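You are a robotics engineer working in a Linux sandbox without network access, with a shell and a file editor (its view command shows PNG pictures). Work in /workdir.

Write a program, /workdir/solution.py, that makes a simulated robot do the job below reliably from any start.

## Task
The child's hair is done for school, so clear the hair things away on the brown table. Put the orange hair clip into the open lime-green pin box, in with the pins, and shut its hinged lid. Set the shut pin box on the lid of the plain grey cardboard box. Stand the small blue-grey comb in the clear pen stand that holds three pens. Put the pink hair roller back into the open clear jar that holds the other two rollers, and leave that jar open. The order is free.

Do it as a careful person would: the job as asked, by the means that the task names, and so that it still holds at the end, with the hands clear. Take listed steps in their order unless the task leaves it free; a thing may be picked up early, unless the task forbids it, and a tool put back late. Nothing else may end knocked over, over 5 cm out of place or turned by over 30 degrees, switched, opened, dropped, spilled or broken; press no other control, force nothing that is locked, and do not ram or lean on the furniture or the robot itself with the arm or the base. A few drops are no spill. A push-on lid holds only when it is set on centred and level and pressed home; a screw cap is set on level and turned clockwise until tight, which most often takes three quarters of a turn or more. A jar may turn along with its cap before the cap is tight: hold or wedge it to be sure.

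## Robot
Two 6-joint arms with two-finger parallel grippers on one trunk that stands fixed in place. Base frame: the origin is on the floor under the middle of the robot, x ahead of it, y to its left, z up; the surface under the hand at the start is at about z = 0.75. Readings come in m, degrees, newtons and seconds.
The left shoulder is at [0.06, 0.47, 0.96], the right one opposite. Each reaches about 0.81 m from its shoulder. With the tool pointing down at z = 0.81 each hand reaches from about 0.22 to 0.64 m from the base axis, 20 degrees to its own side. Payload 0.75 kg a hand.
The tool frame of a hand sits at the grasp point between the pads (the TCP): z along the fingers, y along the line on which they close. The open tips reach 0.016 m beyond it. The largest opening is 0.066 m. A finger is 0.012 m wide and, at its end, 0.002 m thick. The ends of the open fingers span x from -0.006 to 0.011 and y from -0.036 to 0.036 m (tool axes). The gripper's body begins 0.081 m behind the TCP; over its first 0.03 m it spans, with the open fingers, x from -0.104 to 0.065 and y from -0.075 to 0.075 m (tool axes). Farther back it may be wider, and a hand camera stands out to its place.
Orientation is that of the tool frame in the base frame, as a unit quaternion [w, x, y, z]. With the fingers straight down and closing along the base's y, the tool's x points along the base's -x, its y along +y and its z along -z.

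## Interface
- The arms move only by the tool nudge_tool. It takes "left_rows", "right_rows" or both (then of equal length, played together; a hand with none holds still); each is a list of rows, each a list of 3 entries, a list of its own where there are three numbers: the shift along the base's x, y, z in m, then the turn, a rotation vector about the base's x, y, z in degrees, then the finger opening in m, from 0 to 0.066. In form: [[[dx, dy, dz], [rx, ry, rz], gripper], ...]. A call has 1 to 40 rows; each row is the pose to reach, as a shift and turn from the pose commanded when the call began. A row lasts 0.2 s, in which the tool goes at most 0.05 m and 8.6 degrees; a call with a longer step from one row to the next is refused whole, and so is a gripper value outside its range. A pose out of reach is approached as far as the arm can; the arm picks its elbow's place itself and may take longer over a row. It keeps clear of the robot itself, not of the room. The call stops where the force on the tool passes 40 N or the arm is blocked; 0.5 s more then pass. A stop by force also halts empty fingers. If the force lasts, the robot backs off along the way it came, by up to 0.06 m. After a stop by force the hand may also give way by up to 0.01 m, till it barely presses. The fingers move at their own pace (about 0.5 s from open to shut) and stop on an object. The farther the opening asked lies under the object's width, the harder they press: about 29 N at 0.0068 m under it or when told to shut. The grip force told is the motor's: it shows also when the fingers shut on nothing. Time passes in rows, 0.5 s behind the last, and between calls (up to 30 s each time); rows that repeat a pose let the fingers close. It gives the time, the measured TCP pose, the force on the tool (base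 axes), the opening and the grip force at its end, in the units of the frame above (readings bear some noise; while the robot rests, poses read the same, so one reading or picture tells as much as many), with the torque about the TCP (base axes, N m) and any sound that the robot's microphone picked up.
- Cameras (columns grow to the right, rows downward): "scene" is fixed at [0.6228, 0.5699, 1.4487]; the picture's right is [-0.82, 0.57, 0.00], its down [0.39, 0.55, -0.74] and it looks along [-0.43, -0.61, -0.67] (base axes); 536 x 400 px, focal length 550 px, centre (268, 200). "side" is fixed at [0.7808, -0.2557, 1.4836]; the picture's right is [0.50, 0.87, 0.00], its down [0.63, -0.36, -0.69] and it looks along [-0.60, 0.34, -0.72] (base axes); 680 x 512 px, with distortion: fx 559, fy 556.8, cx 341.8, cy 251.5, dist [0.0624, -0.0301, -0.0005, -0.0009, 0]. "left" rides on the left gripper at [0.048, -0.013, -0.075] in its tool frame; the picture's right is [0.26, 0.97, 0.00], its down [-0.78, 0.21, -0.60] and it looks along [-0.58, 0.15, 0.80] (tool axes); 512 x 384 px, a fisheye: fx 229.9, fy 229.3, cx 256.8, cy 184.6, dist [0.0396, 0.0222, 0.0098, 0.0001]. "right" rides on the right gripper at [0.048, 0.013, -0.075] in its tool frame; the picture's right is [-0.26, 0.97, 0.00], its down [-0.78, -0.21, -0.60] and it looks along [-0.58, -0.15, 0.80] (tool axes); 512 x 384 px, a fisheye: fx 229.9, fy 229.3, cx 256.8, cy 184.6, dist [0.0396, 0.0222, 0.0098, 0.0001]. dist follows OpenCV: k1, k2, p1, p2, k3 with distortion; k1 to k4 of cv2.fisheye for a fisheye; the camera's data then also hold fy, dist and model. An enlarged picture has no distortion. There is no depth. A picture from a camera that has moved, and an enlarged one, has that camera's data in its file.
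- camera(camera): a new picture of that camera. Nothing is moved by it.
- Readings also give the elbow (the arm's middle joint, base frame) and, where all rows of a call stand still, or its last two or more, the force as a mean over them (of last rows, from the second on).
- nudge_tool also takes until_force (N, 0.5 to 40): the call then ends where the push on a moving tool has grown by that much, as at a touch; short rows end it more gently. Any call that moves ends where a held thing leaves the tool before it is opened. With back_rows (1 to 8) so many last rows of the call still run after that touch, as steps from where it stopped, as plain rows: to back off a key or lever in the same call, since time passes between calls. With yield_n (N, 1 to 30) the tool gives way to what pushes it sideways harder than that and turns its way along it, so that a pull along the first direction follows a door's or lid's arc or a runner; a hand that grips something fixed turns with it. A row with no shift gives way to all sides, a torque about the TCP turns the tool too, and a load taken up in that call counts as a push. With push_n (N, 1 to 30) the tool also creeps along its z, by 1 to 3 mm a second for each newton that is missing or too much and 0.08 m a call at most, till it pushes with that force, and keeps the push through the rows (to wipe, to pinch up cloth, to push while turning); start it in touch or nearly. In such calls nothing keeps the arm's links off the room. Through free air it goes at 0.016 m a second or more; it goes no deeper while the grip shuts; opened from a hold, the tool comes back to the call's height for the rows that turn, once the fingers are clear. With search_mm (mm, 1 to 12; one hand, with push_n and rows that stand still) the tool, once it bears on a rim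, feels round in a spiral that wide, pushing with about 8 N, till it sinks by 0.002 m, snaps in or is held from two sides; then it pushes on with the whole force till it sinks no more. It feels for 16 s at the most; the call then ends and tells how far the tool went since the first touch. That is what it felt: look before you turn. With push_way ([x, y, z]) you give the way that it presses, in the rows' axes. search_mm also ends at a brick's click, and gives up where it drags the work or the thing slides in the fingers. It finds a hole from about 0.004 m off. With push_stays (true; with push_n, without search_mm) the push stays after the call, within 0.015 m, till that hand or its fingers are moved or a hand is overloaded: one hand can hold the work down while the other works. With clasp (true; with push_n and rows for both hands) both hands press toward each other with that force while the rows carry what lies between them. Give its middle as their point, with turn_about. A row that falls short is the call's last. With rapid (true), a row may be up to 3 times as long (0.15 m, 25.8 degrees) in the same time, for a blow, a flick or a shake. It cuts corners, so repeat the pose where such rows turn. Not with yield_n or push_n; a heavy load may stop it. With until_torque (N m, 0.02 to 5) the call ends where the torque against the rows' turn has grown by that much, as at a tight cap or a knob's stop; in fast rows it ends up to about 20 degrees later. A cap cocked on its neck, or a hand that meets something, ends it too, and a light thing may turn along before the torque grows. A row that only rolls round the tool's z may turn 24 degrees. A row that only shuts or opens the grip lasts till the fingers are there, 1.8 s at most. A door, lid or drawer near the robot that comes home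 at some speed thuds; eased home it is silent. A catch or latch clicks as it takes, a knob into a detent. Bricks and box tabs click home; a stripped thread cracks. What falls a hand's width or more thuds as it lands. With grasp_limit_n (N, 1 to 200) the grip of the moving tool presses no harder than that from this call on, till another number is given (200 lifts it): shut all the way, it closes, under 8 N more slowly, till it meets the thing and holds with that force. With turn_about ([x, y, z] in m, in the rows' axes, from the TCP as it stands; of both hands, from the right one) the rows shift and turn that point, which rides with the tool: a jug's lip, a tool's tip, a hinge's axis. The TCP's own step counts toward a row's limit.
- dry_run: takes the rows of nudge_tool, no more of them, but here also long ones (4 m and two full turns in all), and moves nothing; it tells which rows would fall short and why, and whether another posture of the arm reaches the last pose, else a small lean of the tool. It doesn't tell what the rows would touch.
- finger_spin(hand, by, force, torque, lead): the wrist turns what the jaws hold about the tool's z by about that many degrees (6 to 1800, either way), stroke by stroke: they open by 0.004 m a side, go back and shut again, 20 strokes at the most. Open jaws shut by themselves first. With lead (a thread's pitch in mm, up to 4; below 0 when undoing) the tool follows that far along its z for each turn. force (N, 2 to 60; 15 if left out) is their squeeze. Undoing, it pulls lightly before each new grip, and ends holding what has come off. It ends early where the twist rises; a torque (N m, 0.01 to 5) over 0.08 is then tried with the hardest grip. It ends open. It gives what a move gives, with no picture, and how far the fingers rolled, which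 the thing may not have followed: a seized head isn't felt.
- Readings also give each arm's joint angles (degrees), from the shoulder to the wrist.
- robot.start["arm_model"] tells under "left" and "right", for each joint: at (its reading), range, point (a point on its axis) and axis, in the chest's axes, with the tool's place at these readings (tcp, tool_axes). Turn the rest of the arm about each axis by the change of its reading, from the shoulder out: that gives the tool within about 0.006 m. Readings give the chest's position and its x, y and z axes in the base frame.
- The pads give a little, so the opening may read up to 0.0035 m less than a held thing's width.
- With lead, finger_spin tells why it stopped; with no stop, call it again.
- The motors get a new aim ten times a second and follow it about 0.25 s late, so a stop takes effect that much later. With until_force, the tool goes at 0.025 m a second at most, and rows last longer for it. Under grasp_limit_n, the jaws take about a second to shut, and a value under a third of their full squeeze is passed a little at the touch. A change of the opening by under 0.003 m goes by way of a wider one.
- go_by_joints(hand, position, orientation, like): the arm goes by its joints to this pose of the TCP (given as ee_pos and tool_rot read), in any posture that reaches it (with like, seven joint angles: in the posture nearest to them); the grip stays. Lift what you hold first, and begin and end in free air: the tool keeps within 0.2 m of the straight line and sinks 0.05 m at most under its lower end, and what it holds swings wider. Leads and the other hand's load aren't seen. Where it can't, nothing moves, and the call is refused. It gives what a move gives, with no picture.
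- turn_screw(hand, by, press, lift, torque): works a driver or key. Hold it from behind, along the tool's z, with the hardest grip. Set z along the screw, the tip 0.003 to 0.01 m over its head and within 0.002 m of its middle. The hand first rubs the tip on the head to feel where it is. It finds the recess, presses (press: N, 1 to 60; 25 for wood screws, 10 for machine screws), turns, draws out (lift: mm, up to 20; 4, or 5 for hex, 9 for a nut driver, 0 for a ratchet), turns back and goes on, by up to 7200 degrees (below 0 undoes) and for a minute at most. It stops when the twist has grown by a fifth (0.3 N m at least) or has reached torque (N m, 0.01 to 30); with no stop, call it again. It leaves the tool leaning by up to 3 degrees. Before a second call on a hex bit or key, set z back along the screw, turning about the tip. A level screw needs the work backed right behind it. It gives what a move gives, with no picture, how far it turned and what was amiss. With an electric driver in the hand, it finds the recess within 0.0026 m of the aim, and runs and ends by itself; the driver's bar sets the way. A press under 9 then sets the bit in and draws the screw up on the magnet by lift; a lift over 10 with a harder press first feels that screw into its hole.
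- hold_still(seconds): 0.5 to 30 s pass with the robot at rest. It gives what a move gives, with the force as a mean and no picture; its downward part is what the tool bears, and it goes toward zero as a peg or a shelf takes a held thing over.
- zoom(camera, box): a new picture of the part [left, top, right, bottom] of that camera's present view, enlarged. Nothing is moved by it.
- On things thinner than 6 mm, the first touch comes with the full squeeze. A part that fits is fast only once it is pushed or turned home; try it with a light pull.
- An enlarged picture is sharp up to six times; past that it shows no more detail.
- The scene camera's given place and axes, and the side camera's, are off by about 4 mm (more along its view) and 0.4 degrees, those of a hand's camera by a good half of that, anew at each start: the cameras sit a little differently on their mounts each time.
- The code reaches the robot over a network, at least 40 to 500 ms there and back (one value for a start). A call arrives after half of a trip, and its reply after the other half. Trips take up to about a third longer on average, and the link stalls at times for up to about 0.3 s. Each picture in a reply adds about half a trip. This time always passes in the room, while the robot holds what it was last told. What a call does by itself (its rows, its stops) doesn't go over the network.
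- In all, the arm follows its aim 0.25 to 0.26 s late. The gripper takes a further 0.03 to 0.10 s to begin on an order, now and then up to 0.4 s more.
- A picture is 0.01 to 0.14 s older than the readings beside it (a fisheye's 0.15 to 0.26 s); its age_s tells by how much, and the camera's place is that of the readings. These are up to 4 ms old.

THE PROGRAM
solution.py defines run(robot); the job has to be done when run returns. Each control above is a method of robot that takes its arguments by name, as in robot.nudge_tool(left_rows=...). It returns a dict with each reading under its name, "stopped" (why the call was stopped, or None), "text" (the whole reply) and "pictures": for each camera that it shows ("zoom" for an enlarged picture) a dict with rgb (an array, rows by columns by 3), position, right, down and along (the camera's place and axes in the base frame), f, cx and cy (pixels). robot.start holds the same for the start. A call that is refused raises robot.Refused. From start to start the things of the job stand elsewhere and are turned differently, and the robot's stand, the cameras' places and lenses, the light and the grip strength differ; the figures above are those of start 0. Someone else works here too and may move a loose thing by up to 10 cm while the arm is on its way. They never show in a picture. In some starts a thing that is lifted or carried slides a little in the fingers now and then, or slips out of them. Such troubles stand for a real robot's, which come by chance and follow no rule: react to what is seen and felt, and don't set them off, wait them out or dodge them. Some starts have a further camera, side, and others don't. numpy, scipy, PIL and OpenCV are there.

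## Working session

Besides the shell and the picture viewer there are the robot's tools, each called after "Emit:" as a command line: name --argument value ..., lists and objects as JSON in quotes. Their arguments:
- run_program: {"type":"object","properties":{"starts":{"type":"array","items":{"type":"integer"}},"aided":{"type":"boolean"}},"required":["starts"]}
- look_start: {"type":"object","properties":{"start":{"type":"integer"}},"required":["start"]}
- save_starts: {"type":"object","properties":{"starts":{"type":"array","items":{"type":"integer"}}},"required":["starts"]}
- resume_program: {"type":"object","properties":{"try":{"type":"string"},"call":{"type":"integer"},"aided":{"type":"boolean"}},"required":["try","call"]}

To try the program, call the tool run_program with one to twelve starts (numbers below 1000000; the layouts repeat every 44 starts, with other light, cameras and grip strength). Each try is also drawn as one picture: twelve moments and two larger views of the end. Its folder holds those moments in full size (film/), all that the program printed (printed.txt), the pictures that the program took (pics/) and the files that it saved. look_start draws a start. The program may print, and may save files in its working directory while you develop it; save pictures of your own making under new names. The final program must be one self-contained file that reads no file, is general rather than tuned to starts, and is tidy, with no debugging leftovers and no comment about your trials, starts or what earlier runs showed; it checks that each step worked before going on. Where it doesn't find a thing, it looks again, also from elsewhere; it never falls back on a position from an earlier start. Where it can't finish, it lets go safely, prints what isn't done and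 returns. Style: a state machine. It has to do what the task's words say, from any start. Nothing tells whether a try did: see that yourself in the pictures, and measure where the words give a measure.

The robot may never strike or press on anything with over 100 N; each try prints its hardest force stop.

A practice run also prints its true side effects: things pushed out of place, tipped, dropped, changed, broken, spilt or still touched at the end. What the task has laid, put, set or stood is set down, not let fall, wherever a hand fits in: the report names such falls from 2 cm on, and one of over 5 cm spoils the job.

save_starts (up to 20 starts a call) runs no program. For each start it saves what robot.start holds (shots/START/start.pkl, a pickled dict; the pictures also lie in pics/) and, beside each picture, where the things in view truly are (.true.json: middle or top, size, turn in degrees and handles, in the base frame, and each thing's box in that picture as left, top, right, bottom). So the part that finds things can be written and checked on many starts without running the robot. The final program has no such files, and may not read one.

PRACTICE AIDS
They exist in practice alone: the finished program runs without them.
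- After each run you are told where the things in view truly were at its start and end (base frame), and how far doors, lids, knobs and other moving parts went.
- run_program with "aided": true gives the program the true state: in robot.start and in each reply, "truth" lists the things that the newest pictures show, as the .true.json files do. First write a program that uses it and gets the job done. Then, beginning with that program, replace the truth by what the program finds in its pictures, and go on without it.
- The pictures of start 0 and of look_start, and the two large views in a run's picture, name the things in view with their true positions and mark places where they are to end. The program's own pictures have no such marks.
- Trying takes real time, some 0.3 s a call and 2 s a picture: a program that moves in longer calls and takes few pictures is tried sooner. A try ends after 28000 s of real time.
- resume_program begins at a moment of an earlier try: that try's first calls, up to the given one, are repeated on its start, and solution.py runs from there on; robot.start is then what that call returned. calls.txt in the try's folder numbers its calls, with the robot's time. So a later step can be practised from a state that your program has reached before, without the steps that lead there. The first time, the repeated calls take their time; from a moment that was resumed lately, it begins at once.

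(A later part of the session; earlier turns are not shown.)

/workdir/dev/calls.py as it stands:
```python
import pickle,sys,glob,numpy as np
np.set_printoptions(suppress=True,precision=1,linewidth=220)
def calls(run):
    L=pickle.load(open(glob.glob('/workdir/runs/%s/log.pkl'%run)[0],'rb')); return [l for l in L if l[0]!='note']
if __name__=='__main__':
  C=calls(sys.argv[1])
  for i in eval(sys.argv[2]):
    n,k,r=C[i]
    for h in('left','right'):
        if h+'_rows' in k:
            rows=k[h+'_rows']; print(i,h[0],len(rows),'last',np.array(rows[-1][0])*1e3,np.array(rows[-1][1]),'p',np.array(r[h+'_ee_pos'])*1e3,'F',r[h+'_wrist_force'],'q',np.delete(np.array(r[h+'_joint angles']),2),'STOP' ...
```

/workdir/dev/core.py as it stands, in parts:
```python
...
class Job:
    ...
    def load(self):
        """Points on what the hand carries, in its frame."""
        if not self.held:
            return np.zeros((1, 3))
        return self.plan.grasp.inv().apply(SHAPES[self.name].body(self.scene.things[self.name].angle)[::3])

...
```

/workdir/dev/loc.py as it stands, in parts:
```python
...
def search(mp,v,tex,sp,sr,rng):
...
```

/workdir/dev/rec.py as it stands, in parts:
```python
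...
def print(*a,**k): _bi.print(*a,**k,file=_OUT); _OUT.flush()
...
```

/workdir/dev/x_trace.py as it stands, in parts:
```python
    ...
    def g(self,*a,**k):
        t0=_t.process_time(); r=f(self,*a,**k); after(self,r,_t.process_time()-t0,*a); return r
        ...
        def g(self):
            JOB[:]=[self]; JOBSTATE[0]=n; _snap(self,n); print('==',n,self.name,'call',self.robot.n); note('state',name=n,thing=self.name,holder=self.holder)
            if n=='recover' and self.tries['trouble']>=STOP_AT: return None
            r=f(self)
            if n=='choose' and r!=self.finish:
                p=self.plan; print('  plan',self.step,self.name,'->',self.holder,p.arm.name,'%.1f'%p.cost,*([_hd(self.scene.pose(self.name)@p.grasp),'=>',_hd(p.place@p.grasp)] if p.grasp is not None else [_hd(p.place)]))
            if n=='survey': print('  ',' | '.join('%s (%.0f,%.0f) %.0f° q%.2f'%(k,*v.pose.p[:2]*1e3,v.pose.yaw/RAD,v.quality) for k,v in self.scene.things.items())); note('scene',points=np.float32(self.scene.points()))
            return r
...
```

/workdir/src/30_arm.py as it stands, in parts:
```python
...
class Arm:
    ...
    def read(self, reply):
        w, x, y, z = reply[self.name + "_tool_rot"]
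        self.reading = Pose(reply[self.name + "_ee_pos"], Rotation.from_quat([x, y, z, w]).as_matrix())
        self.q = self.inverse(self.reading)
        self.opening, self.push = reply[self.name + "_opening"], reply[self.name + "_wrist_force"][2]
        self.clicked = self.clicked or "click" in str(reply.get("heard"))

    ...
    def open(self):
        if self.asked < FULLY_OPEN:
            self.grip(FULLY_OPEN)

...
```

View /workdir/v/a.png

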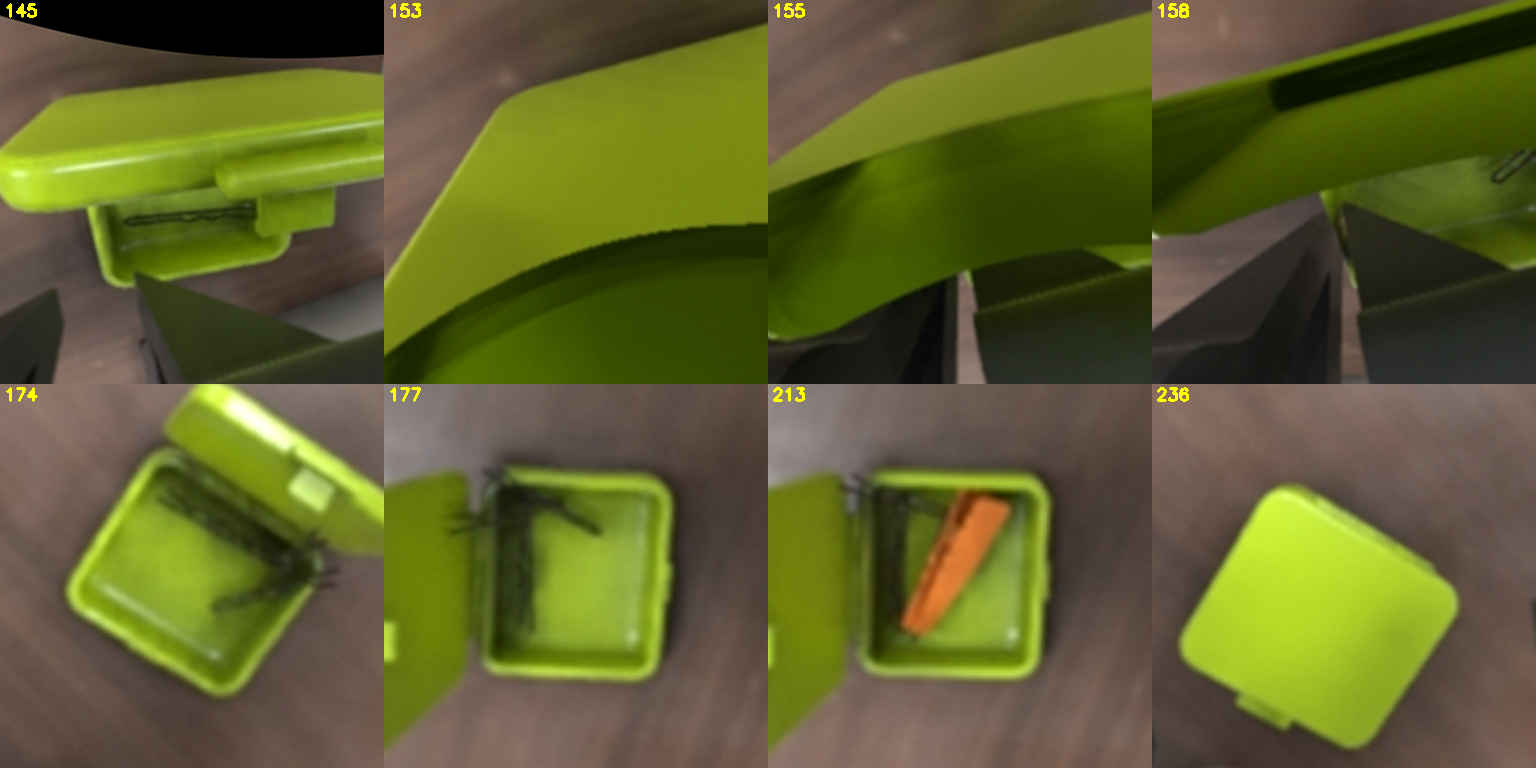

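```bash
cd /workdir/dev; cat pins.py | head -30; cat > pins2.py <<'E'
# every carry of the open pin box: grasp, and how the pins moved in the box
import sys; sys.path.insert(0,'/workdir/dev')
from calls import *
import re
for d in sorted(sum((glob.glob('/workdir/runs/%s*'%a) for a in sys.argv[1:]),[])):
    try: L=pickle.load(open(d+'/log.pkl','rb'))
    except Exception: continue
    C=[l for l in L if l[0]!='note']; txt=open(d+'/out.txt').read()
    for m in re.finditer(r'plan (clip|lid) pin box -> None (\w+) (\S+) (\(.*?cam ..) => (\(.*?cam ..)\n== pick pin box call (\d+)(.*?)== (verify|choose|recover) [a-z ]+ call (\d+)',txt,re.S):
        if m[8]=='choose': continue
        a,b=int(m[6]),int(m[9]); g=re.search(r'grip #(\d+) (\S+) z (\S+)',m[7])
        if not g: continue
        out=[];k0=int(g[1])
        def rel(i):
            T=C[i][2].get('truth') or []; B=[t for t in T if t['name']=='pin box']
            if not B: return None
            B=B[0]; y=np.radians(B['yaw']); R=np.array([[np.cos(y),np.sin(y)],[-np.sin(y),np.cos(y)]])
            P=[(R@(np.array(t['centre'][:2])-B['centre'][:2])*1e3,t.get('tilt',0)) for t in T if t['name']=='hair pin']
            return B.get('tilt',0),P
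        s=''
        for i in (k0-2,k0,k0+2,b):
            r=rel(i); s+=' | '+('t%d '%r[0]+' '.join('%d,%d%s'%(*p,'/%d'%t if t>12 else '') for p,t in sorted(r[1],key=lambda x:-x[0][1])) if r else '-')
        print(d[14:],m[2][0],m[3],m[4],'w',g[2],'z',g[3],s)
E
python3 pins2.py 034 035 036 037 038 039 04
```

```text
from calls import *
for run in sys.argv[1:]:
    C=calls(run); last=None; print(run)
    for i,(n,k,r) in enumerate(C):
        T=r.get('truth') or []; b=[t for t in T if t['name']=='pin box']; P=[t for t in T if t['name']=='hair pin']
        if b and len(P)==3:
            b=b[0]; a=np.radians(b['yaw']); R=np.array([[np.cos(a),np.sin(a),0],[-np.sin(a),np.cos(a),0],[0,0,1]])
            now=np.array(sorted([[*(R@(np.array(p['centre'])-b['centre'])*1e3),p['tilt']] for p in P],key=lambda x:x[1]))
            if last is None or np.abs(now-last).max()>3: print(' ',i,now.round().astype(int).tolist(),'box tilt',b['tilt']); last=now
034_start25 r 1.2 (528,-85,54) tilt 32 az -23 cam up
== shut pin box call 130
  follow pin box #132  [-0.8  1.4] -0.1° q0.50 lid 99.8
  lowered #138 err [-1.3 -2.   1.3] 0.4°
   >> #138-139 orange hair clip [ 2. -3.  0.] yaw 69.0 69.0 tilt 0
   >> #139-140 pin box [ 3. -3.  0.] yaw 26.0 26.0 tilt 0
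   ~~ 141 heard click
== verify pin box call 142
  follow pin box #148  [ 3.3 -4.9] -0.8° q0.50 lid -1.3
== choose pin box call 148
  plan pin box pin box -> None right 9.3 (540,-153,12) tilt 10 az 26 cam dn w 58.3 z 11.1  | t0 0,12 0,-1 | t0 0,14 0,0 | t0 0,13 0,0 | t0 0,13 0,0
034_start26 r 0.9 (511,-38,55) tilt 30 az 19 cam up
== shut pin box call 132
  follow pin box #134  [-0.3 -0. ] -0.4° q0.53 lid 100.8
  lowered #140 err [0.8 0.9 1.8] 0.8°
   >> #143-144 orange hair clip [3. 0. 0.] yaw 129.0 129.0 tilt 0
   >> #143-144 pin box [3. 0. 0.] yaw 78.0 78.0 tilt 0
   ~~ 144 heard click
== verify pin box call 145
  follow pin box #151  [4.5 0.1] 0.2° q0.45 lid -2.2
== choose pin box call 151
  plan pin box pin box -> None right 9.7 (572,-70,14) tilt 35 az 78 cam up w 59.0 z 12.6  | t0 0,13 0,0 0,-15 | t0 0,13 0,0 0,-14 | t1 0,13 0,0 0,-15 | t0 0,13 0,-1 0,-15
034_start28 r 0.4 (436,-106,54) tilt 15 az 106 cam up
== shut pin box call 170
  follow pin box #173  [0.2 0. ] 0.2° q0.47 lid 101.3
  lowered #179 err [ 0.4 -0.2 -0. ] 0.2°
   >> #179-180 orange hair clip [-1.  5.  0.] yaw -32.0 -32.0 tilt 0
   >> #179-180 pin box [-1.  5.  0.] yaw -164.0 -164.0 tilt 0
   ~~ 182 heard click
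== verify pin box call 183
  follow pin box #189  [-1.1  5.7] -0.4° q0.48 lid 0.8
== choose pin box call 189
  plan pin box pin box -> None right 8.8 (399,-45,12) tilt 10 az 15 cam dn w 59.0 z 11.6  | t0 0,13 0,0 0,-14 | t0 0,13 0,0 0,-14 | t0 0,13 0,0 0,-14 | t0 0,13 0,0 0,-14
034_start29 l 2.9 (467,-19,55) tilt 30 az -57 cam dn
== shut pin box call 133
  follow pin box #135  [ 1. -1.] -0.1° q0.37 lid 101.9
  lowered #141 err [ 0.9  0.4 -0.4] 0.4°
   >> #142-143 orange hair clip [-2. -3.  0.] yaw -64.0 -65.0 tilt 0
   >> #143-144 pin box [-1. -3.  0.] yaw -27.0 -27.0 tilt 0
   ~~ 145 heard click
== verify pin box call 146
  follow pin box #152  [-2.2 -2.8] 0.3° q0.47 lid 0.9
== choose pin box call 152
  plan lid pin box -> None right 0.2 (433,-88,46) tilt 0 az 0 cam dn
== shut pin box call 152
  follow pin box #154  [-0.3  0.5] 0.2° q0.45 lid 1.2
  lowered #160 err [ 0.   0.3 -0.7] 0.3°
   >> #166-167 orange hair clip [2. 2. 0.] yaw -65.0 -65.0 tilt 0
   >> #166-167 pin box [3. 2. 0.] yaw -27.0 -27.0 tilt 0
== verify pin box call 169
  follow pin box #175  [2.9 1.9] 0.1° q0.46 lid 0.9
== choose pin box call 175
  plan lid pin box -> None right 0.2 (436,-85,46) tilt 0 az 0 cam dn
== shut pin box call 175
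  follow pin box #178  [0.2 0.4] 0.4° q0.45 lid 1.8
  lowered #184 err [-0.3 -0.5 -2.6] 0.3°
   >> #189-190 orange hair clip [3. 2. 0.] yaw -64.0 -64.0 tilt 0
   >> #189-190 pin box [3. 2. 0.] yaw -27.0 -27.0 tilt 0
   >> #190-191 orange hair clip [2. 2. 0.] yaw -64.0 -64.0 tilt 0
   >> #191-192 pin box [2. 3. 0.] yaw -27.0 -26.0 tilt 0
== verify pin box call 193
  follow pin box #199  [3.1 3. ] 0.0° q0.46 lid 1.2
== choose pin box call 199
  plan pin box pin box -> grey box left 4.9 (426,-64,14) tilt 30 az -26 cam up w 59.1 z 14.0  | t0 0,13 0,0 2,-14 | t0 0,13 0,0 2,-14 | t1 0,13 0,-1 2,-14 | t0 0,13 0,0 2,-14
034_start31 r 0.6 (447,-40,54) tilt 30 az 8 cam up
== shut pin box call 163
  follow pin box #165  [-0.1  0. ] -0.1° q0.55 lid 101.8
  lowered #171 err [ 0.7 -0.  -1.4] 0.2°
   >> #171-172 orange hair clip [ 3. -1.  0.] yaw -115.0 -115.0 tilt 13
   >> #171-172 pin box [ 3. -2.  0.] yaw 68.0 68.0 tilt 0
   ~~ 174 heard click
== verify pin box call 175
  follow pin box #181  [ 4.1 -2. ] 0.2° q0.51 lid 0.8
== choose pin box call 181
  plan pin box pin box -> None right 8.5 (501,-84,12) tilt 15 az 68 cam up w 58.8 z 12.2  | t0 0,14 0,-2 0,-15 | t0 0,16 0,0 0,-13 | t0 0,14 0,-1 0,-14 | t0 0,15 0,-1 -1,-14
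034_start32 r 6.8 (572,-157,12) tilt 12 az 47 cam dn w 2.1 z 12.0  | t0 0,12 0,-1 0,-14 | t0 -1,12 -1,-1 -1,-15 | t0 0,13 0,0 -1,-14 | t0 0,13 0,0 -1,-14
034_start32 l 1.4 (437,-1,53) tilt 30 az -89 cam dn
== shut pin box call 222
  follow pin box #224  [-0.1 -0.7] 0.5° q0.34 lid 106.0
  lowered #230 err [-1.   0.5 -0.1] 0.5°
   >> #231-232 orange hair clip [-2. -3.  0.] yaw -74.0 -74.0 tilt 0
   ~~ 233 heard click
== verify pin box call 234
  follow pin box #240  [-1.8 -2.5] 0.9° q0.31 lid -1.4
== choose pin box call 240
  plan pin box pin box -> grey box left 4.8 (386,-51,13) tilt 25 az -28 cam up w 59.2 z 11.3  | t0 -1,12 -1,0 -2,-14 | t0 -1,12 -1,0 -2,-14 | t0 0,13 0,0 -1,-14 | t0 -1,12 -1,-1 -1,-15
034_start34 r 8.3 (528,-16,13) tilt 21 az 62 cam up w 2.0 z 16.5  | t0 0,13 0,0 0,-14 | t0 0,12 0,-1 0,-14 | t4 0,13 0,-1 0,-15 | t0 0,13 0,-1 0,-15
034_start34 r 0.6 (391,-114,53) tilt 30 az 89 cam up
== shut pin box call 206
  follow pin box #208  [-0.4  0.1] -0.1° q0.46 lid 103.4
  lowered #214 err [ 0.1 -0.2 -0.4] 0.2°
   >> #214-215 orange hair clip [2. 3. 0.] yaw 103.0 103.0 tilt 0
   >> #214-215 pin box [3. 3. 0.] yaw 150.0 150.0 tilt 0
   ~~ 218 heard click
== verify pin box call 219
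  follow pin box #225  [3.5 4.1] -0.3° q0.49 lid 0.8
== choose pin box call 225
  plan pin box pin box -> grey box left 4.7 (409,-45,13) tilt 20 az -31 cam up w 58.9 z 14.0  | t0  | t0  | t0  | t0 
034_start36 r 0.4 (480,-57,55) tilt 30 az -12 cam up
== shut pin box call 168
  follow pin box #171  [0.2 0.1] -0.2° q0.50 lid 101.0
  lowered #177 err [-1.3  0.2 -1.2] 0.4°
   ~~ 181 heard click
== verify pin box call 182
  follow pin box #188  [ 1.6 -0.3] 0.0° q0.49 lid -2.1
== choose pin box call 188
  plan pin box pin box -> None right 9.1 (514,-113,12) tilt 10 az 48 cam dn w 58.9 z 9.4  | t0 0,13 0,0 0,-14 | t0 0,12 0,-1 0,-14 | t1 0,13 0,0 0,-14 | t0 0,13 0,0 0,-14
035_start15 r 0.5 (392,-21,54) tilt 30 az -35 cam up
== shut pin box call 98
  follow pin box #100  [-0.4  0.2] -0.0° q0.44 lid 100.8
  lowered #106 err [-0.2 -0.3 -0. ] 0.3°
   >> #106-107 orange hair clip [ 1. -4.  0.] yaw 158.0 159.0 tilt 0
   >> #106-107 pin box [ 2. -4.  0.] yaw 25.0 25.0 tilt 0
   ~~ 109 heard click
== verify pin box call 110
  follow pin box #116  [ 2.4 -4.7] 1.1° q0.36 lid 0.4
== choose pin box call 116
  plan pin box pin box -> grey box right 5.3 (402,-91,15) tilt 45 az 26 cam up w 59.0 z 15.7  | t0 0,12 0,-1 0,-15 | t1 0,13 0,0 0,-15 | t1 0,13 0,0 0,-14 | t0 0,12 0,0 0,-15
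035_start23 r 1.6 (529,-72,55) tilt 32 az 105 cam up
== shut pin box call 137
  follow pin box #139  [ 0.7 -0.5] 0.6° q0.53 lid 99.8
  lowered #145 err [-0.9  0.5 -0.3] 0.3°
   ~~ 149 heard click
== verify pin box call 150
  follow pin box #156  [-2.   1.2] 0.1° q0.51 lid -1.2
== choose pin box call 156
  plan pin box pin box -> None right 8.0 (464,-64,12) tilt 10 az 65 cam up w 59.0 z 9.5  | t0 0,0 0,-14 | t0 0,0 0,-15 | t1 0,0 0,-14 | t0 0,0 0,-14
035_start37 r 0.4 (566,-178,54) tilt 30 az 87 cam up
== shut pin box call 134
  follow pin box #136  [ 0.1 -0.5] -0.5° q0.53 lid 101.0
  lowered #142 err [1.8 0.8 1.5] 0.4°
   ~~ 145 heard click
== verify pin box call 146
  follow pin box #152  [-0.6  2.1] -0.0° q0.49 lid -0.3
== choose pin box call 152
  plan pin box pin box -> None right 8.6 (519,-130,12) tilt 10 az 27 cam dn w 59.3 z 13.9  | t0 0,13 0,-1 0,-15 | t0 0,13 0,-1 0,-14 | t1 0,14 0,0 1,-13 | t0 0,13 0,0 0,-13
035_start39 r 6.2 (521,-10,55) tilt 32 az 17 cam up
== shut pin box call 171
  follow pin box #174  [-0.6  0. ] -0.5° q0.56 lid 100.3
  lowered #180 err [ 0.5 -0.   0.9] 0.3°
   >> #181-182 orange hair clip [ 1. -3.  0.] yaw -162.0 -162.0 tilt 0
   ~~ 183 heard click
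== verify pin box call 184
  follow pin box #190  [ 1.6 -2. ] 2.7° q0.46 lid -2.3
== choose pin box call 190
  plan pin box pin box -> None right 9.5 (533,-76,14) tilt 30 az 30 cam up w 58.9 z 13.8  | t0 0,14 0,-1 0,-14 | t0 0,14 0,0 0,-14 | t0 0,14 0,0 0,-14 | t0 0,15 0,0 0,-13
035_start40 r 0.4 (455,-60,55) tilt 30 az 102 cam up
== shut pin box call 142
  follow pin box #144  [0.3 0.3] 0.2° q0.50 lid 100.9
  lowered #150 err [0.7 0.2 1.1] 0.2°
   >> #151-152 orange hair clip [-2.  2.  0.] yaw 177.0 177.0 tilt 0
   >> #151-152 pin box [-2.  2.  0.] yaw -138.0 -138.0 tilt 0
   ~~ 154 heard click
== verify pin box call 155
  follow pin box #161  [-1.8  2.1] -0.2° q0.50 lid -2.0
== choose pin box call 161
  plan pin box pin box -> grey box right 6.0 (397,-25,14) tilt 30 az 41 cam up w 59.0 z 12.4  | t0 0,13 0,0 -1,-14 | t0 0,12 0,-1 0,-15 | t0 0,14 0,0 0,-14 | t0 0,13 0,0 0,-15
035_start41 r 1.1 (507,-115,54) tilt 19 az 117 cam up
== shut pin box call 182
  follow pin box #184  [-0.  -0.2] -0.0° q0.57 lid 101.8
  lowered #190 err [ 0.  -0.5 -2. ] 0.5°
   ~~ 193 heard click
== verify pin box call 194
  follow pin box #200  [-0.8  0.8] -0.1° q0.52 lid 1.1
== choose pin box call 200
  plan pin box pin box -> None right 8.5 (442,-106,13) tilt 20 az 65 cam up w 59.3 z 13.3  | t0 0,13 0,-1 0,-14 | t0 0,13 0,0 0,-15 | t0 0,12 0,-1 0,-14 | t0 0,13 0,0 0,-13
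035_start42 r 0.4 (417,-98,55) tilt 15 az 82 cam up
== shut pin box call 131
  follow pin box #133  [ 0.6 -0.1] -0.2° q0.50 lid 100.8
  lowered #139 err [-1.  -0.4 -0.4] 0.3°
   >> #142-143 orange hair clip [1. 3. 0.] yaw 173.0 173.0 tilt 10
   >> #142-143 pin box [1. 3. 0.] yaw 172.0 172.0 tilt 0
   ~~ 143 heard click
== verify pin box call 144
  follow pin box #150  [0.7 3.1] 0.4° q0.50 lid -0.1
== choose pin box call 150
  plan pin box pin box -> grey box left 4.5 (408,-32,14) tilt 30 az -8 cam up w 59.1 z 12.2  | t0 0,-2 -1,-14 | t0 0,-2 0,-15 | t0 0,-2 0,-14 | t0 0,-2 0,-15
035_start43 r 1.2 (622,-63,54) tilt 45 az 3 cam up
== shut pin box call 175
  follow pin box #177  [-0.4 -0.5] -0.7° q0.54 lid 101.6
  lowered #183 err [-0.2 -1.7 -1.2] 0.4°
   >> #184-185 orange hair clip [ 2. -2.  0.] yaw -136.0 -136.0 tilt 0
   ~~ 186 heard click
== verify pin box call 187
  follow pin box #193  [ 2.6 -1.7] -0.1° q0.46 lid -1.8
== choose pin box call 193
  plan pin box pin box -> None right 10.8 (642,-128,14) tilt 30 az 33 cam dn w 59.2 z 11.6  | t0 0,13 0,0 0,-15 | t0 0,13 0,0 0,-15 | t0 4,15 3,0 5,-11 | t0 4,15 3,0 5,-11
036_start12 r 0.5 (366,-3,54) tilt 30 az 26 cam up
== shut pin box call 182
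  follow pin box #184  [-0.2  0.2] -0.1° q0.43 lid 101.5
  lowered #190 err [0.3 1.2 0.7] 0.4°
   >> #190-191 orange hair clip [3. 0. 0.] yaw 115.0 115.0 tilt 0
   >> #190-191 pin box [ 3. -1.  0.] yaw 86.0 86.0 tilt 0
   ~~ 193 heard click
== verify pin box call 194
  follow pin box #200  [ 5.  -0.1] 0.2° q0.49 lid 0.5
== choose pin box call 200
  plan pin box pin box -> grey box right 4.8 (431,-28,15) tilt 45 az 86 cam up w 59.3 z 14.3  | t0 0,12 0,0 0,-14 | t0 0,12 0,0 0,-14 | t1 0,13 0,0 0,-14 | t0 0,13 0,0 0,-14
036_start28 r 5.8 (390,-48,11) tilt 0 az 0 cam dn w 1.9 z 9.6  | t0 0,13 0,0 0,-14 | t0 0,13 0,0 1,-14 | t0 0,13 0,0 0,-14 | t0 0,13 0,0 0,-14
036_start28 r 0.8 (391,-134,53) tilt 15 az 60 cam up
== shut pin box call 323
  follow pin box #325  [ 0.3 -0.1] 0.2° q0.45 lid 103.1
  lowered #331 err [0.3 0.2 0.1] 0.3°
   >> #332-333 orange hair clip [2. 2. 0.] yaw -167.0 -167.0 tilt 0
   ~~ 335 heard click
== verify pin box call 336
  follow pin box #342  [0.7 2. ] -0.2° q0.49 lid 0.6
== choose pin box call 342
  plan pin box pin box -> grey box left 4.8 (407,-67,14) tilt 30 az -30 cam up w 59.3 z 12.9  | t0 0,13 0,0 0,-15 | t0 0,14 1,0 1,-14 | t0 0,13 0,0 0,-14 | t0 0,13 0,-1 1,-14
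036_start37 r 0.5 (565,-178,54) tilt 30 az 87 cam up
== shut pin box call 249
  follow pin box #251  [ 0.3 -0.5] -0.3° q0.51 lid 101.5
  lowered #257 err [-0.3 -1.9  0.1] 0.2°
   >> #258-259 pin box [-2.  2.  0.] yaw -153.0 -153.0 tilt 0
   >> #259-260 orange hair clip [-2.  2.  0.] yaw 174.0 174.0 tilt 0
   ~~ 260 heard click
== verify pin box call 261
  follow pin box #267  [-0.9  2.7] 0.0° q0.49 lid -1.0
== choose pin box call 267
  plan pin box pin box -> None right 8.6 (518,-129,12) tilt 10 az 27 cam dn w 59.2 z 10.9  | t0 0,-14 | t0 0,-14 | t1 0,-14 | t0 0,-15
036_start42 r 0.4 (418,-99,55) tilt 15 az 82 cam up
== shut pin box call 176
  follow pin box #178  [ 0.3 -0.1] -0.2° q0.52 lid 100.8
  lowered #184 err [ 0.4  0.9 -0. ] 0.3°
   >> #185-186 orange hair clip [1. 3. 0.] yaw 125.0 126.0 tilt 0
   ~~ 188 heard click
== verify pin box call 189
  follow pin box #195  [0.7 2.4] 0.3° q0.51 lid 0.4
== choose pin box call 195
  plan pin box pin box -> grey box left 4.5 (408,-33,14) tilt 30 az -8 cam up w 59.3 z 13.1  | t0 0,0 0,-15 | t0 0,0 0,-14 | t0 0,0 0,-14 | t0 0,0 0,-14
037_start42 r 0.4 (418,-99,55) tilt 15 az 82 cam up
== shut pin box call 411
  follow pin box #413  [0.3 0.1] 0.2° q0.52 lid 100.8
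  lowered #419 err [ 0.1 -0.5 -1.4] 0.5°
   ~~ 423 heard click
== verify pin box call 424
  follow pin box #430  [0.4 2.3] 0.0° q0.52 lid 0.4
== choose pin box call 430
  plan pin box pin box -> grey box left 4.5 (408,-33,14) tilt 30 az -8 cam up w 59.2 z 12.5  | t0 0,0 0,-14 | t0 0,0 0,-14 | t0 0,0 0,-15 | t0 0,-1 0,-15
037_start5 r 0.4 (339,-94,54) tilt 15 az -13 cam up
== shut pin box call 187
  follow pin box #189  [-0.3  0.1] 0.3° q0.49 lid 101.3
  lowered #195 err [ 0.5 -0.3  0. ] 0.2°
   >> #196-197 pin box [3. 0. 0.] yaw 77.0 77.0 tilt 0
   ~~ 199 heard click
== verify pin box call 200
  follow pin box #206  [ 2.  -0.2] -0.4° q0.49 lid 0.7
== choose pin box call 206
  plan roller roller -> None right 10.0 (363,-7,8) tilt 35 az 28 cam dn w 59.1 z 12.4  | t0 0,13 0,0 0,-14 | t0 0,13 0,0 0,-15 | t0 5,13 6,0 4,-15 | t0 5,13 6,0 4,-15
038_start12 r 0.5 (366,-3,54) tilt 30 az 26 cam up
== shut pin box call 311
  follow pin box #313  [-0.3  0.2] 0.2° q0.41 lid 101.4
  lowered #319 err [-1.   0.5 -0.9] 0.3°
   >> #319-320 orange hair clip [3. 0. 0.] yaw 114.0 114.0 tilt 0
   >> #319-320 pin box [3. 0. 0.] yaw 86.0 86.0 tilt 0
   ~~ 322 heard click
== verify pin box call 323
  follow pin box #329  [ 3.8 -0.6] 0.3° q0.48 lid 0.4
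== choose pin box call 329
  plan pin box pin box -> grey box right 4.8 (430,-28,15) tilt 45 az 86 cam up w 59.1 z 16.3  | t0 0,14 0,0 -1,-14 | t1 0,14 0,0 0,-14 | t1 0,13 0,0 0,-14 | t0 0,13 0,0 0,-14
038_start27 r 0.4 (464,-22,55) tilt 30 az -0 cam up
== shut pin box call 181
  follow pin box #184  [ 0.1 -0.4] -0.6° q0.54 lid 101.3
  lowered #190 err [-1.  -0.2 -1.2] 0.4°
   ~~ 194 heard click
   >> #194-195 orange hair clip [ 2. -2. -1.] yaw -120.0 -120.0 tilt 15
< truncated lines 276-705 >
...tilt 90
   >> #313-313 hair roller [ 10. -12.  19.] yaw -93.0 79.0 tilt 88
   >> #313-313 hair roller [ -9.  33. -12.] yaw 79.0 -93.0 tilt 90
   >> #313-314 hair roller [ -1. -21.  -7.] yaw -93.0 -93.0 tilt 90
   >> #314-314 hair roller [ 10. -12.  19.] yaw -93.0 79.0 tilt 88
   >> #314-314 hair roller [ -9.  33. -12.] yaw 79.0 -93.0 tilt 90
  follow pin box #314  [ 9.1 -4.7] -0.9° q0.43 lid 2.5
== choose pin box call 314
  plan pin box pin box -> None right 8.2 (511,-78,12) tilt 10 az 67 cam up w 56.8 z 10.8  | t0 0,11 0,0 0,-17 | t0 1,12 0,0 0,-16 | t1 1,11 0,0 1,-15 | t0 1,11 0,0 0,-16
045_start120 r 6.0 (577,-188,13) tilt 27 az -41 cam up w 2.3 z 12.3  | t0 0,13 0,-1 0,-14 | t0 0,12 0,0 0,-14 | t1 0,14 0,0 0,-14 | t0 0,13 0,0 0,-15
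045_start120 l 0.7 (403,47,55) tilt 15 az -89 cam dn
== shut pin box call 174
  look 176 True 0.50
  follow pin box #176  [-0.3 -0.2] -0.2° q0.41 lid 102.2
  lowered #182 err [ 1.3 -1.5  1. ] 0.4°
   ~~ 186 heard click
== verify pin box call 187
  follow pin box #193  [ 0.6 -1.3] -0.4° q0.42 lid -0.9
== choose pin box call 193
  plan pin box pin box -> grey box left 4.9 (385,-16,13) tilt 25 az 1 cam up w 59.2 z 14.6  | t0 0,13 0,0 0,-14 | t0 0,13 -1,0 -1,-14 | t0 0,12 0,0 0,-14 | t0 3,16 4,-1 -6,-13
045_start121 r 9.2 (545,-73,12) tilt 15 az 59 cam up w 2.1 z 11.8  | t0 0,12 0,-1 0,-15 | t0 1,12 1,-1 2,-15 | t1 1,12 1,-1 1,-15 | t0 1,12 1,-1 1,-14
045_start121 r 1.8 (335,-38,50) tilt 30 az 120 cam up
== shut pin box call 208
  follow pin box #211  [-0.1  0.1] 0.2° q0.48 lid 108.5
  lowered #217 err [-0.2  0.5  0.7] 0.3°
   >> #217-218 orange hair clip [-4.  8.  0.] yaw 163.0 162.0 tilt 0
   >> #217-218 pin box [-4.  7.  0.] yaw -150.0 -151.0 tilt 0
   ~~ 220 heard click
== verify pin box call 221
  follow pin box #227  [-4.1  8.7] -0.7° q0.45 lid -0.9
== choose pin box call 227
  plan pin box pin box -> grey box left 4.7 (316,38,12) tilt 10 az -151 cam up w 59.1 z 12.7  | t0 0,13 0,0 2,-14 | t0 1,12 1,-1 1,-15 | t1 0,13 1,0 2,-14 | t0 1,12 1,0 2,-14
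045_start122 r 6.6 (460,0,12) tilt 15 az 62 cam up w 1.7 z 12.9  | t0 0,13 0,0 0,-14 | t0 0,12 0,-1 0,-16 | t0 0,12 0,-1 0,-16 | t0 0,12 0,-2 0,-16
045_start122 r 1.3 (364,-104,50) tilt 15 az 90 cam up
== shut pin box call 219
  follow pin box #221  [0.2 0.2] -0.1° q0.49 lid 107.9
  lowered #227 err [ 0.2 -0.9 -0. ] 0.1°
   >> #227-228 orange hair clip [0. 3. 0.] yaw -178.0 -178.0 tilt 0
   >> #227-228 pin box [1. 3. 0.] yaw -180.0 -179.0 tilt 0
   ~~ 231 heard click
== verify pin box call 232
  follow pin box #238  [-0.  3.] 0.7° q0.48 lid 1.1
== choose pin box call 238
  plan pin box pin box -> grey box left 4.7 (344,-36,13) tilt 20 az 1 cam up w 58.9 z 13.3  | t0 0,-16 | t0 0,-16 | t0 -5,-15 | t0 -5,-15
045_start123 r 6.1 (506,-32,12) tilt 15 az 16 cam up w 2.1 z 7.9  | t0 0,13 0,0 0,-15 | t0 -1,12 -1,-1 0,-15 | t0 0,12 0,0 0,-15 | t0 -1,12 0,-1 0,-15
045_start123 r 0.6 (453,-13,54) tilt 30 az 120 cam up
== shut pin box call 262
  follow pin box #264  [ 0.  -0.4] 0.2° q0.50 lid 101.0
  lowered #271 err [-0.2  0.4 -1. ] 0.3°
   >> #271-272 orange hair clip [-3.  2.  0.] yaw -167.0 -167.0 tilt 0
   >> #271-272 pin box [-4.  1.  0.] yaw -120.0 -120.0 tilt 0
   ~~ 274 heard click
== verify pin box call 275
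  follow pin box #281  [-4.2  3.1] 0.2° q0.44 lid 0.0
== choose pin box call 281
  plan pin box pin box -> grey box left 4.5 (406,38,12) tilt 10 az -120 cam up w 57.1 z 8.1  | t0  | t0  | t0  | t0 
045_start124 r 1.0 (474,-54,52) tilt 30 az -11 cam up
== shut pin box call 177
  follow pin box #180  [-0.   0.2] 0.1° q0.53 lid 106.0
  lowered #186 err [-0.2  0.4  1.9] 0.1°
   >> #186-187 orange hair clip [ 2. -2.  0.] yaw -102.0 -102.0 tilt 0
   >> #186-187 pin box [ 3. -1.  0.] yaw 49.0 49.0 tilt 0
   ~~ 189 heard click
== verify pin box call 190
  follow pin box #196  [ 3.2 -1.8] -0.6° q0.48 lid 0.3
== choose pin box call 196
  plan pin box pin box -> None right 9.2 (513,-113,12) tilt 10 az 48 cam dn w 57.4 z 9.5  | t0 0,14 0,0 0,-14 | t0 0,14 0,0 0,-13 | t0 0,13 0,0 0,-14 | t0 0,14 0,0 0,-13
045_start125 r 0.7 (585,-174,54) tilt 30 az 87 cam up
== shut pin box call 134
  follow pin box #136  [ 1.1 -1.5] -1.0° q0.44 lid 99.2
  lowered #142 err [1.2 0.8 1.8] 0.6°
   >> #143-144 orange hair clip [-1.  3.  0.] yaw 158.0 158.0 tilt 0
   >> #143-144 pin box [-2.  3.  0.] yaw -153.0 -153.0 tilt 0
   ~~ 145 heard click
== verify pin box call 146
  follow pin box #152  [-1.8  5.5] 0.2° q0.48 lid -1.3
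== choose pin box call 152
  plan pin box pin box -> None right 8.6 (538,-124,12) tilt 10 az 26 cam dn w 56.8 z 7.9  | t0 0,13 0,0 | t0 0,13 0,-1 | t0 0,12 0,0 | t0 0,14 -1,-1
046_start104 r 1.8 (252,-151,54) tilt 12 az 19 cam dn
== shut pin box call 134
  follow pin box #136  [ 0.2 -0.4] 0.5° q0.50 lid 101.6
  lowered #142 err [0.2 1.6 1. ] 0.3°
   >> #143-144 orange hair clip [4. 1. 0.] yaw -117.0 -117.0 tilt 0
   >> #143-144 pin box [4. 1. 0.] yaw 109.0 109.0 tilt 0
   ~~ 146 heard click
== verify pin box call 147
  follow pin box #153  [3.2 1.4] 0.0° q0.53 lid 1.0
== choose pin box call 153
  plan pin box pin box -> grey box right 4.9 (320,-148,15) tilt 45 az 109 cam up w 59.0 z 14.7  | t0 0,12 0,0 0,-14 | t0 0,13 0,0 0,-14 | t0 0,13 0,0 0,-13 | t0 0,14 0,0 0,-13
046_start105 l 6.9 (535,13,13) tilt 27 az -60 cam dn w 1.9 z 12.1  | t0 0,12 0,0 0,-14 | t0 0,14 0,0 0,-13 | t1 1,14 0,0 0,-14 | t0 0,13 0,0 0,-13
046_start105 l 0.6 (413,50,54) tilt 15 az -122 cam dn
== shut pin box call 172
  follow pin box #175  [-0.4  0.2] -0.4° q0.37 lid 102.0
  lowered #181 err [-0.2 -0.9 -1.2] 0.3°
   >> #182-183 orange hair clip [-1. -3.  0.] yaw -78.0 -78.0 tilt 0
   >> #182-183 pin box [-1. -3.  0.] yaw -31.0 -31.0 tilt 0
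   ~~ 185 heard click
== verify pin box call 186
  follow pin box #192  [-1.1 -1.3] 0.4° q0.41 lid -0.2
== choose pin box call 192
  plan pin box pin box -> grey box left 4.5 (362,7,13) tilt 20 az -32 cam up w 59.0 z 11.6  | t0 1,13 0,0 0,-14 | t0 0,14 0,0 0,-13 | t0 0,14 0,0 0,-13 | t0 0,14 0,0 0,-14
046_start106 r 11.2 (516,-35,13) tilt 18 az 37 cam dn w 2.0 z 11.8  | t0 0,14 0,0 0,-13 | t0 0,13 0,0 0,-14 | t0 0,13 0,0 0,-14 | t0 0,12 0,-1 0,-15
046_start106 r 1.2 (351,-111,54) tilt 19 az 100 cam up
== shut pin box call 225
  follow pin box #228  [-0.2  0.1] 0.5° q0.48 lid 101.7
  lowered #234 err [ 0.1  0.2 -1.1] 0.3°
   >> #234-235 pin box [1. 3. 0.] yaw 152.0 152.0 tilt 0
   >> #235-236 orange hair clip [2. 3. 0.] yaw -59.0 -59.0 tilt 0
   ~~ 238 heard click
== verify pin box call 239
  follow pin box #246  [1.3 3.3] -0.6° q0.51 lid 0.4
== choose pin box call 246
  plan pin box pin box -> grey box left 4.7 (364,-43,13) tilt 25 az -28 cam up w 59.3 z 11.7  | t0 0,13 0,0 0,-14 | t0 0,13 0,0 0,-15 | t1 0,13 0,0 0,-14 | t0 0,12 0,-2 0,-15
046_start107 r 7.7 (636,-188,14) tilt 30 az -17 cam up w 2.1 z 13.3  | t0 0,13 0,0 0,-14 | t0 0,12 0,-1 0,-15 | t0 0,11 0,-1 0,-15 | t0 0,13 0,0 0,-14
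046_start107 l 2.4 (432,-43,54) tilt 32 az -70 cam dn
== shut pin box call 213
  follow pin box #215  [ 0.4 -1.8] 0.1° q0.39 lid 103.0
  lowered #221 err [-0.3  1.4 -1.2] 0.4°
   >> #221-222 orange hair clip [-2. -2.  0.] yaw 1.0 2.0 tilt 0
   >> #223-224 pin box [-1. -3.  0.] yaw -28.0 -28.0 tilt 0
   ~~ 225 heard click
== verify pin box call 226
  follow pin box #232  [-2.1 -0.9] 1.2° q0.45 lid -1.0
== choose pin box call 232
  plan pin box pin box -> grey box left 5.0 (382,-91,14) tilt 30 az -28 cam up w 59.0 z 11.2  | t0 0,12 0,-1 0,-15 | t0 0,11 0,-2 0,-16 | t1 0,12 0,-1 0,-15 | t0 0,11 0,-2 0,-16
046_start108 r 10.4 (557,-57,13) tilt 18 az 30 cam dn w 2.5 z 11.6  | t0 0,13 0,0 0,-14 | t0 0,12 0,-1 0,-15 | t4 21,19/44 0,14 23,9/43 | t0 20,18/48 0,15 22,8/43
046_start108 r 1.1 (389,-137,51) tilt 15 az 62 cam up
== shut pin box call 213
  follow pin box #215  [-0.2  0. ] 0.5° q0.47 lid 105.7
  lowered #221 err [1.  0.8 1.3] 0.3°
   >> #221-222 orange hair clip [2. 4. 0.] yaw 131.0 129.0 tilt 33
   >> #221-222 pin box [2. 3. 0.] yaw 152.0 152.0 tilt 0
   >> #222-223 orange hair clip [7. 2. 0.] yaw 129.0 120.0 tilt 27
   >> #223-224 orange hair clip [5. 0. 4.] yaw 120.0 113.0 tilt 17
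   >> #224-225 orange hair clip [2. 4. 0.] yaw 113.0 113.0 tilt 17
   >> #224-225 pin box [3. 5. 0.] yaw 152.0 152.0 tilt 0
   >> #226-227 orange hair clip [2. 3. 1.] yaw 113.0 112.0 tilt 16
   >> #226-227 pin box [2. 4. 0.] yaw 152.0 152.0 tilt 0
   >> #228-229 orange hair clip [ 9. -8.  1.] yaw 109.0 71.0 tilt 36
   >> #228-229 pin box [3. 2. 0.] yaw 152.0 152.0 tilt 0
   >> #229-230 orange hair clip [-2. -3.  0.] yaw 71.0 70.0 tilt 36
   >> #229-230 pin box [-3. -3.  0.] yaw 152.0 151.0 tilt 0
== verify pin box call 230
  follow pin box #236  [ 6.7 10.7] -1.4° q0.43 lid 6.7
== choose pin box call 236
  plan lid pin box -> None right 0.2 (430,-63,50) tilt 0 az 0 cam dn
== shut pin box call 236
  follow pin box #238  [0.1 0.3] 0.8° q0.48 lid 6.1
  lowered #244 err [ 0.3 -0.3  0.7] 0.3°
   >> #246-247 orange hair clip [ 1.  3. -1.] yaw 69.0 67.0 tilt 35
   >> #246-247 pin box [2. 2. 0.] yaw 151.0 151.0 tilt 0
   >> #249-250 orange hair clip [ 3.  2. -1.] yaw 66.0 65.0 tilt 35
   >> #249-250 pin box [3. 2. 0.] yaw 151.0 151.0 tilt 0
   >> #250-251 orange hair clip [ 1.  1. -6.] yaw 65.0 62.0 tilt 3
   >> #251-252 orange hair clip [2. 2. 0.] yaw 62.0 62.0 tilt 3
   >> #251-252 pin box [2. 3. 0.] yaw 151.0 151.0 tilt 0
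== verify pin box call 253
  follow pin box #259  [5.6 4.7] -1.0° q0.46 lid 6.8
== choose pin box call 259
  plan lid pin box -> None right 0.2 (436,-58,50) tilt 15 az 120 cam up
== shut pin box call 259
  follow pin box #261  [-0.5  1. ] 0.7° q0.39 lid 12.9
  lowered #267 err [ 0.  -0.4  1.1] 0.2°
   >> #271-272 orange hair clip [2. 2. 0.] yaw 62.0 62.0 tilt 3
   >> #271-272 pin box [2. 2. 0.] yaw 151.0 151.0 tilt 0
   >> #273-274 orange hair clip [2. 2. 0.] yaw 62.0 62.0 tilt 3
   >> #273-274 pin box [2. 3. 0.] yaw 151.0 151.0 tilt 0
== verify pin box call 276
  follow pin box #282  [4.2 4.3] 0.2° q0.47 lid 6.5
== choose pin box call 282
  plan lid pin box -> None right 0.2 (440,-52,50) tilt 15 az 121 cam up
== shut pin box call 282
  follow pin box #285  [-0.5  0.9] -0.2° q0.40 lid 10.3
  lowered #291 err [ 0.8  0.9 -0.1] 0.2°
   >> #295-296 orange hair clip [2. 4. 0.] yaw 63.0 63.0 tilt 3
   >> #295-296 pin box [2. 3. 0.] yaw 152.0 152.0 tilt 0
   >> #297-298 orange hair clip [2. 2. 0.] yaw 63.0 63.0 tilt 3
   >> #297-298 pin box [2. 2. 0.] yaw 152.0 152.0 tilt 0
   >> #298-299 orange hair clip [2. 3. 0.] yaw 63.0 63.0 tilt 3
   >> #298-299 pin box [2. 3. 0.] yaw 152.0 152.0 tilt 0
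   >> #299-300 orange hair clip [-2. -2.  0.] yaw 63.0 61.0 tilt 3
   >> #299-300 pin box [-2. -2.  0.] yaw 152.0 150.0 tilt 0
== verify pin box call 300
  follow pin box #306  [6.1 6.8] -1.2° q0.45 lid 6.6
== choose pin box call 306
  plan lid pin box -> None right 0.2 (445,-45,50) tilt 15 az 90 cam up
== shut pin box call 306
  follow pin box #309  [0.2 0.7] -0.1° q0.39 lid 11.4
  lowered #315 err [-1.9  1.  -0.2] 0.3°
   >> #317-318 orange hair clip [2. 2. 0.] yaw 61.0 61.0 tilt 3
   >> #317-318 pin box [2. 3. 0.] yaw 150.0 150.0 tilt 0
   >> #320-321 orange hair clip [1. 4. 0.] yaw 61.0 61.0 tilt 3
   >> #320-321 pin box [2. 3. 0.] yaw 150.0 150.0 tilt 0
   >> #322-323 orange hair clip [4. 4. 0.] yaw 61.0 61.0 tilt 3
   >> #322-323 pin box [3. 4. 0.] yaw 150.0 150.0 tilt 0
   >> #323-324 orange hair clip [-4. -3.  0.] yaw 61.0 62.0 tilt 3
   >> #323-324 pin box [-4. -3.  0.] yaw 150.0 151.0 tilt 0
== verify pin box call 324
  follow pin box #330  [2.9 6.4] 0.6° q0.44 lid 5.3
== choose pin box call 330
  plan lid pin box -> None right 0.3 (449,-37,49) tilt 15 az 90 cam up
== shut pin box call 330
  follow pin box #333  [-0.1  0.5] -0.4° q0.40 lid 9.9
  lowered #339 err [0.6 0.4 0.7] 0.3°
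   >> #341-342 orange hair clip [3. 3. 0.] yaw 62.0 62.0 tilt 3
   >> #341-342 pin box [3. 3. 0.] yaw 151.0 151.0 tilt 0
   >> #346-347 orange hair clip [2. 4. 0.] yaw 62.0 62.0 tilt 3
   >> #346-347 pin box [2. 4. 0.] yaw 151.0 151.0 tilt 0
   >> #347-348 orange hair clip [-5. -5.  0.] yaw 62.0 60.0 tilt 3
   >> #347-348 pin box [-4. -4.  0.] yaw 151.0 149.0 tilt 0
== verify pin box call 348
  follow pin box #354  [1.2 2.5] -1.0° q0.46 lid 5.1
== choose pin box call 354
  plan lid pin box -> None right 0.5 (450,-34,49) tilt 15 az 89 cam up
== shut pin box call 354
  follow pin box #357  [-0.2  0.2] -0.5° q0.41 lid 10.1
  lowered #363 err [-0.3 -0.8 -0.6] 0.5°
   >> #365-366 orange hair clip [3. 3. 0.] yaw 60.0 60.0 tilt 3
   >> #365-366 pin box [2. 2. 0.] yaw 149.0 149.0 tilt 0
   >> #369-370 pin box [2. 3. 0.] yaw 149.0 149.0 tilt 0
   >> #370-371 orange hair clip [4. 4. 0.] yaw 60.0 60.0 tilt 3
   >> #370-371 pin box [2. 2. 0.] yaw 149.0 149.0 tilt 0
   >> #371-372 orange hair clip [-2. -2.  0.] yaw 60.0 59.0 tilt 3
== verify pin box call 372
  follow pin box #378  [4.7 4.4] -0.4° q0.45 lid 4.9
== choose pin box call 378
  plan pin box pin box -> None right 14.5 (467,-47,11) tilt 5 az 148 cam dn w 56.9 z 11.8  | t0 0,17 -3,7 11,0 | t0 1,17 -2,8 11,0 | t1 0,18 -2,8 11,0 | t0 1,17 -2,8 12,0/24
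046_start109 r 0.6 (274,-182,54) tilt 15 az 16 cam dn
== shut pin box call 173
  follow pin box #175  [-0.1 -0. ] -0.8° q0.52 lid 101.5
  lowered #181 err [-0.8 -1.  -0.4] 0.5°
   >> #182-183 orange hair clip [3. 1. 0.] yaw -71.0 -71.0 tilt 1
   >> #182-183 pin box [3. 1. 0.] yaw 105.0 105.0 tilt 0
   ~~ 184 heard click
== verify pin box call 185
  follow pin box #191  [2.2 1.4] 0.8° q0.52 lid 0.8
== choose pin box call 191
  plan pin box pin box -> grey box right 4.6 (341,-183,13) tilt 25 az 106 cam up w 58.9 z 13.1  | t0 0,13 1,0 0,-13 | t0 0,14 1,0 0,-12 | t0 0,14 1,0 0,-12 | t0 0,14 1,0 0,-13
046_start119 r 0.4 (449,-47,54) tilt 30 az 8 cam up
== shut pin box call 137
  follow pin box #139  [-0.6 -0. ] -0.3° q0.49 lid 101.4
  lowered #145 err [-0.7 -0.1 -1.1] 0.1°
   >> #145-146 orange hair clip [ 3. -1.  0.] yaw -68.0 -68.0 tilt 0
   >> #145-146 pin box [ 3. -2.  0.] yaw 68.0 67.0 tilt 0
   >> #148-149 orange hair clip [3. 1. 0.] yaw -68.0 -68.0 tilt 0
   ~~ 149 heard click
   >> #149-150 pin box [3. 1. 0.] yaw 67.0 67.0 tilt 0
== verify pin box call 150
  follow pin box #156  [ 5.6 -0.6] 0.5° q0.49 lid -0.6
== choose pin box call 156
  plan pin box pin box -> None right 8.4 (504,-90,12) tilt 15 az 68 cam up w 59.1 z 12.6  | t0 0,12 0,0 0,-15 | t0 0,12 0,0 0,-15 | t0 0,13 0,0 0,-14 | t0 1,14 1,0 1,-14
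046_start90 r 0.4 (384,-52,54) tilt 30 az 8 cam up
== shut pin box call 147
  follow pin box #149  [ 0.  -0.3] 0.0° q0.47 lid 101.5
  lowered #155 err [-0.3  0.2 -0.6] 0.4°
   >> #155-156 orange hair clip [7. 1. 0.] yaw 129.0 130.0 tilt 0
   >> #155-156 pin box [6. 2. 0.] yaw 98.0 99.0 tilt 0
   ~~ 158 heard click
== verify pin box call 159
  follow pin box #165  [7.5 1.9] 0.2° q0.49 lid 0.3
== choose pin box call 165
  plan pin box pin box -> grey box left 5.5 (450,-22,13) tilt 25 az -82 cam dn w 58.9 z 15.1  | t0 1,12 0,-1 0,-15 | t0 0,13 0,0 0,-15 | t0 1,13 0,0 0,-14 | t0 0,13 0,0 0,-15
```

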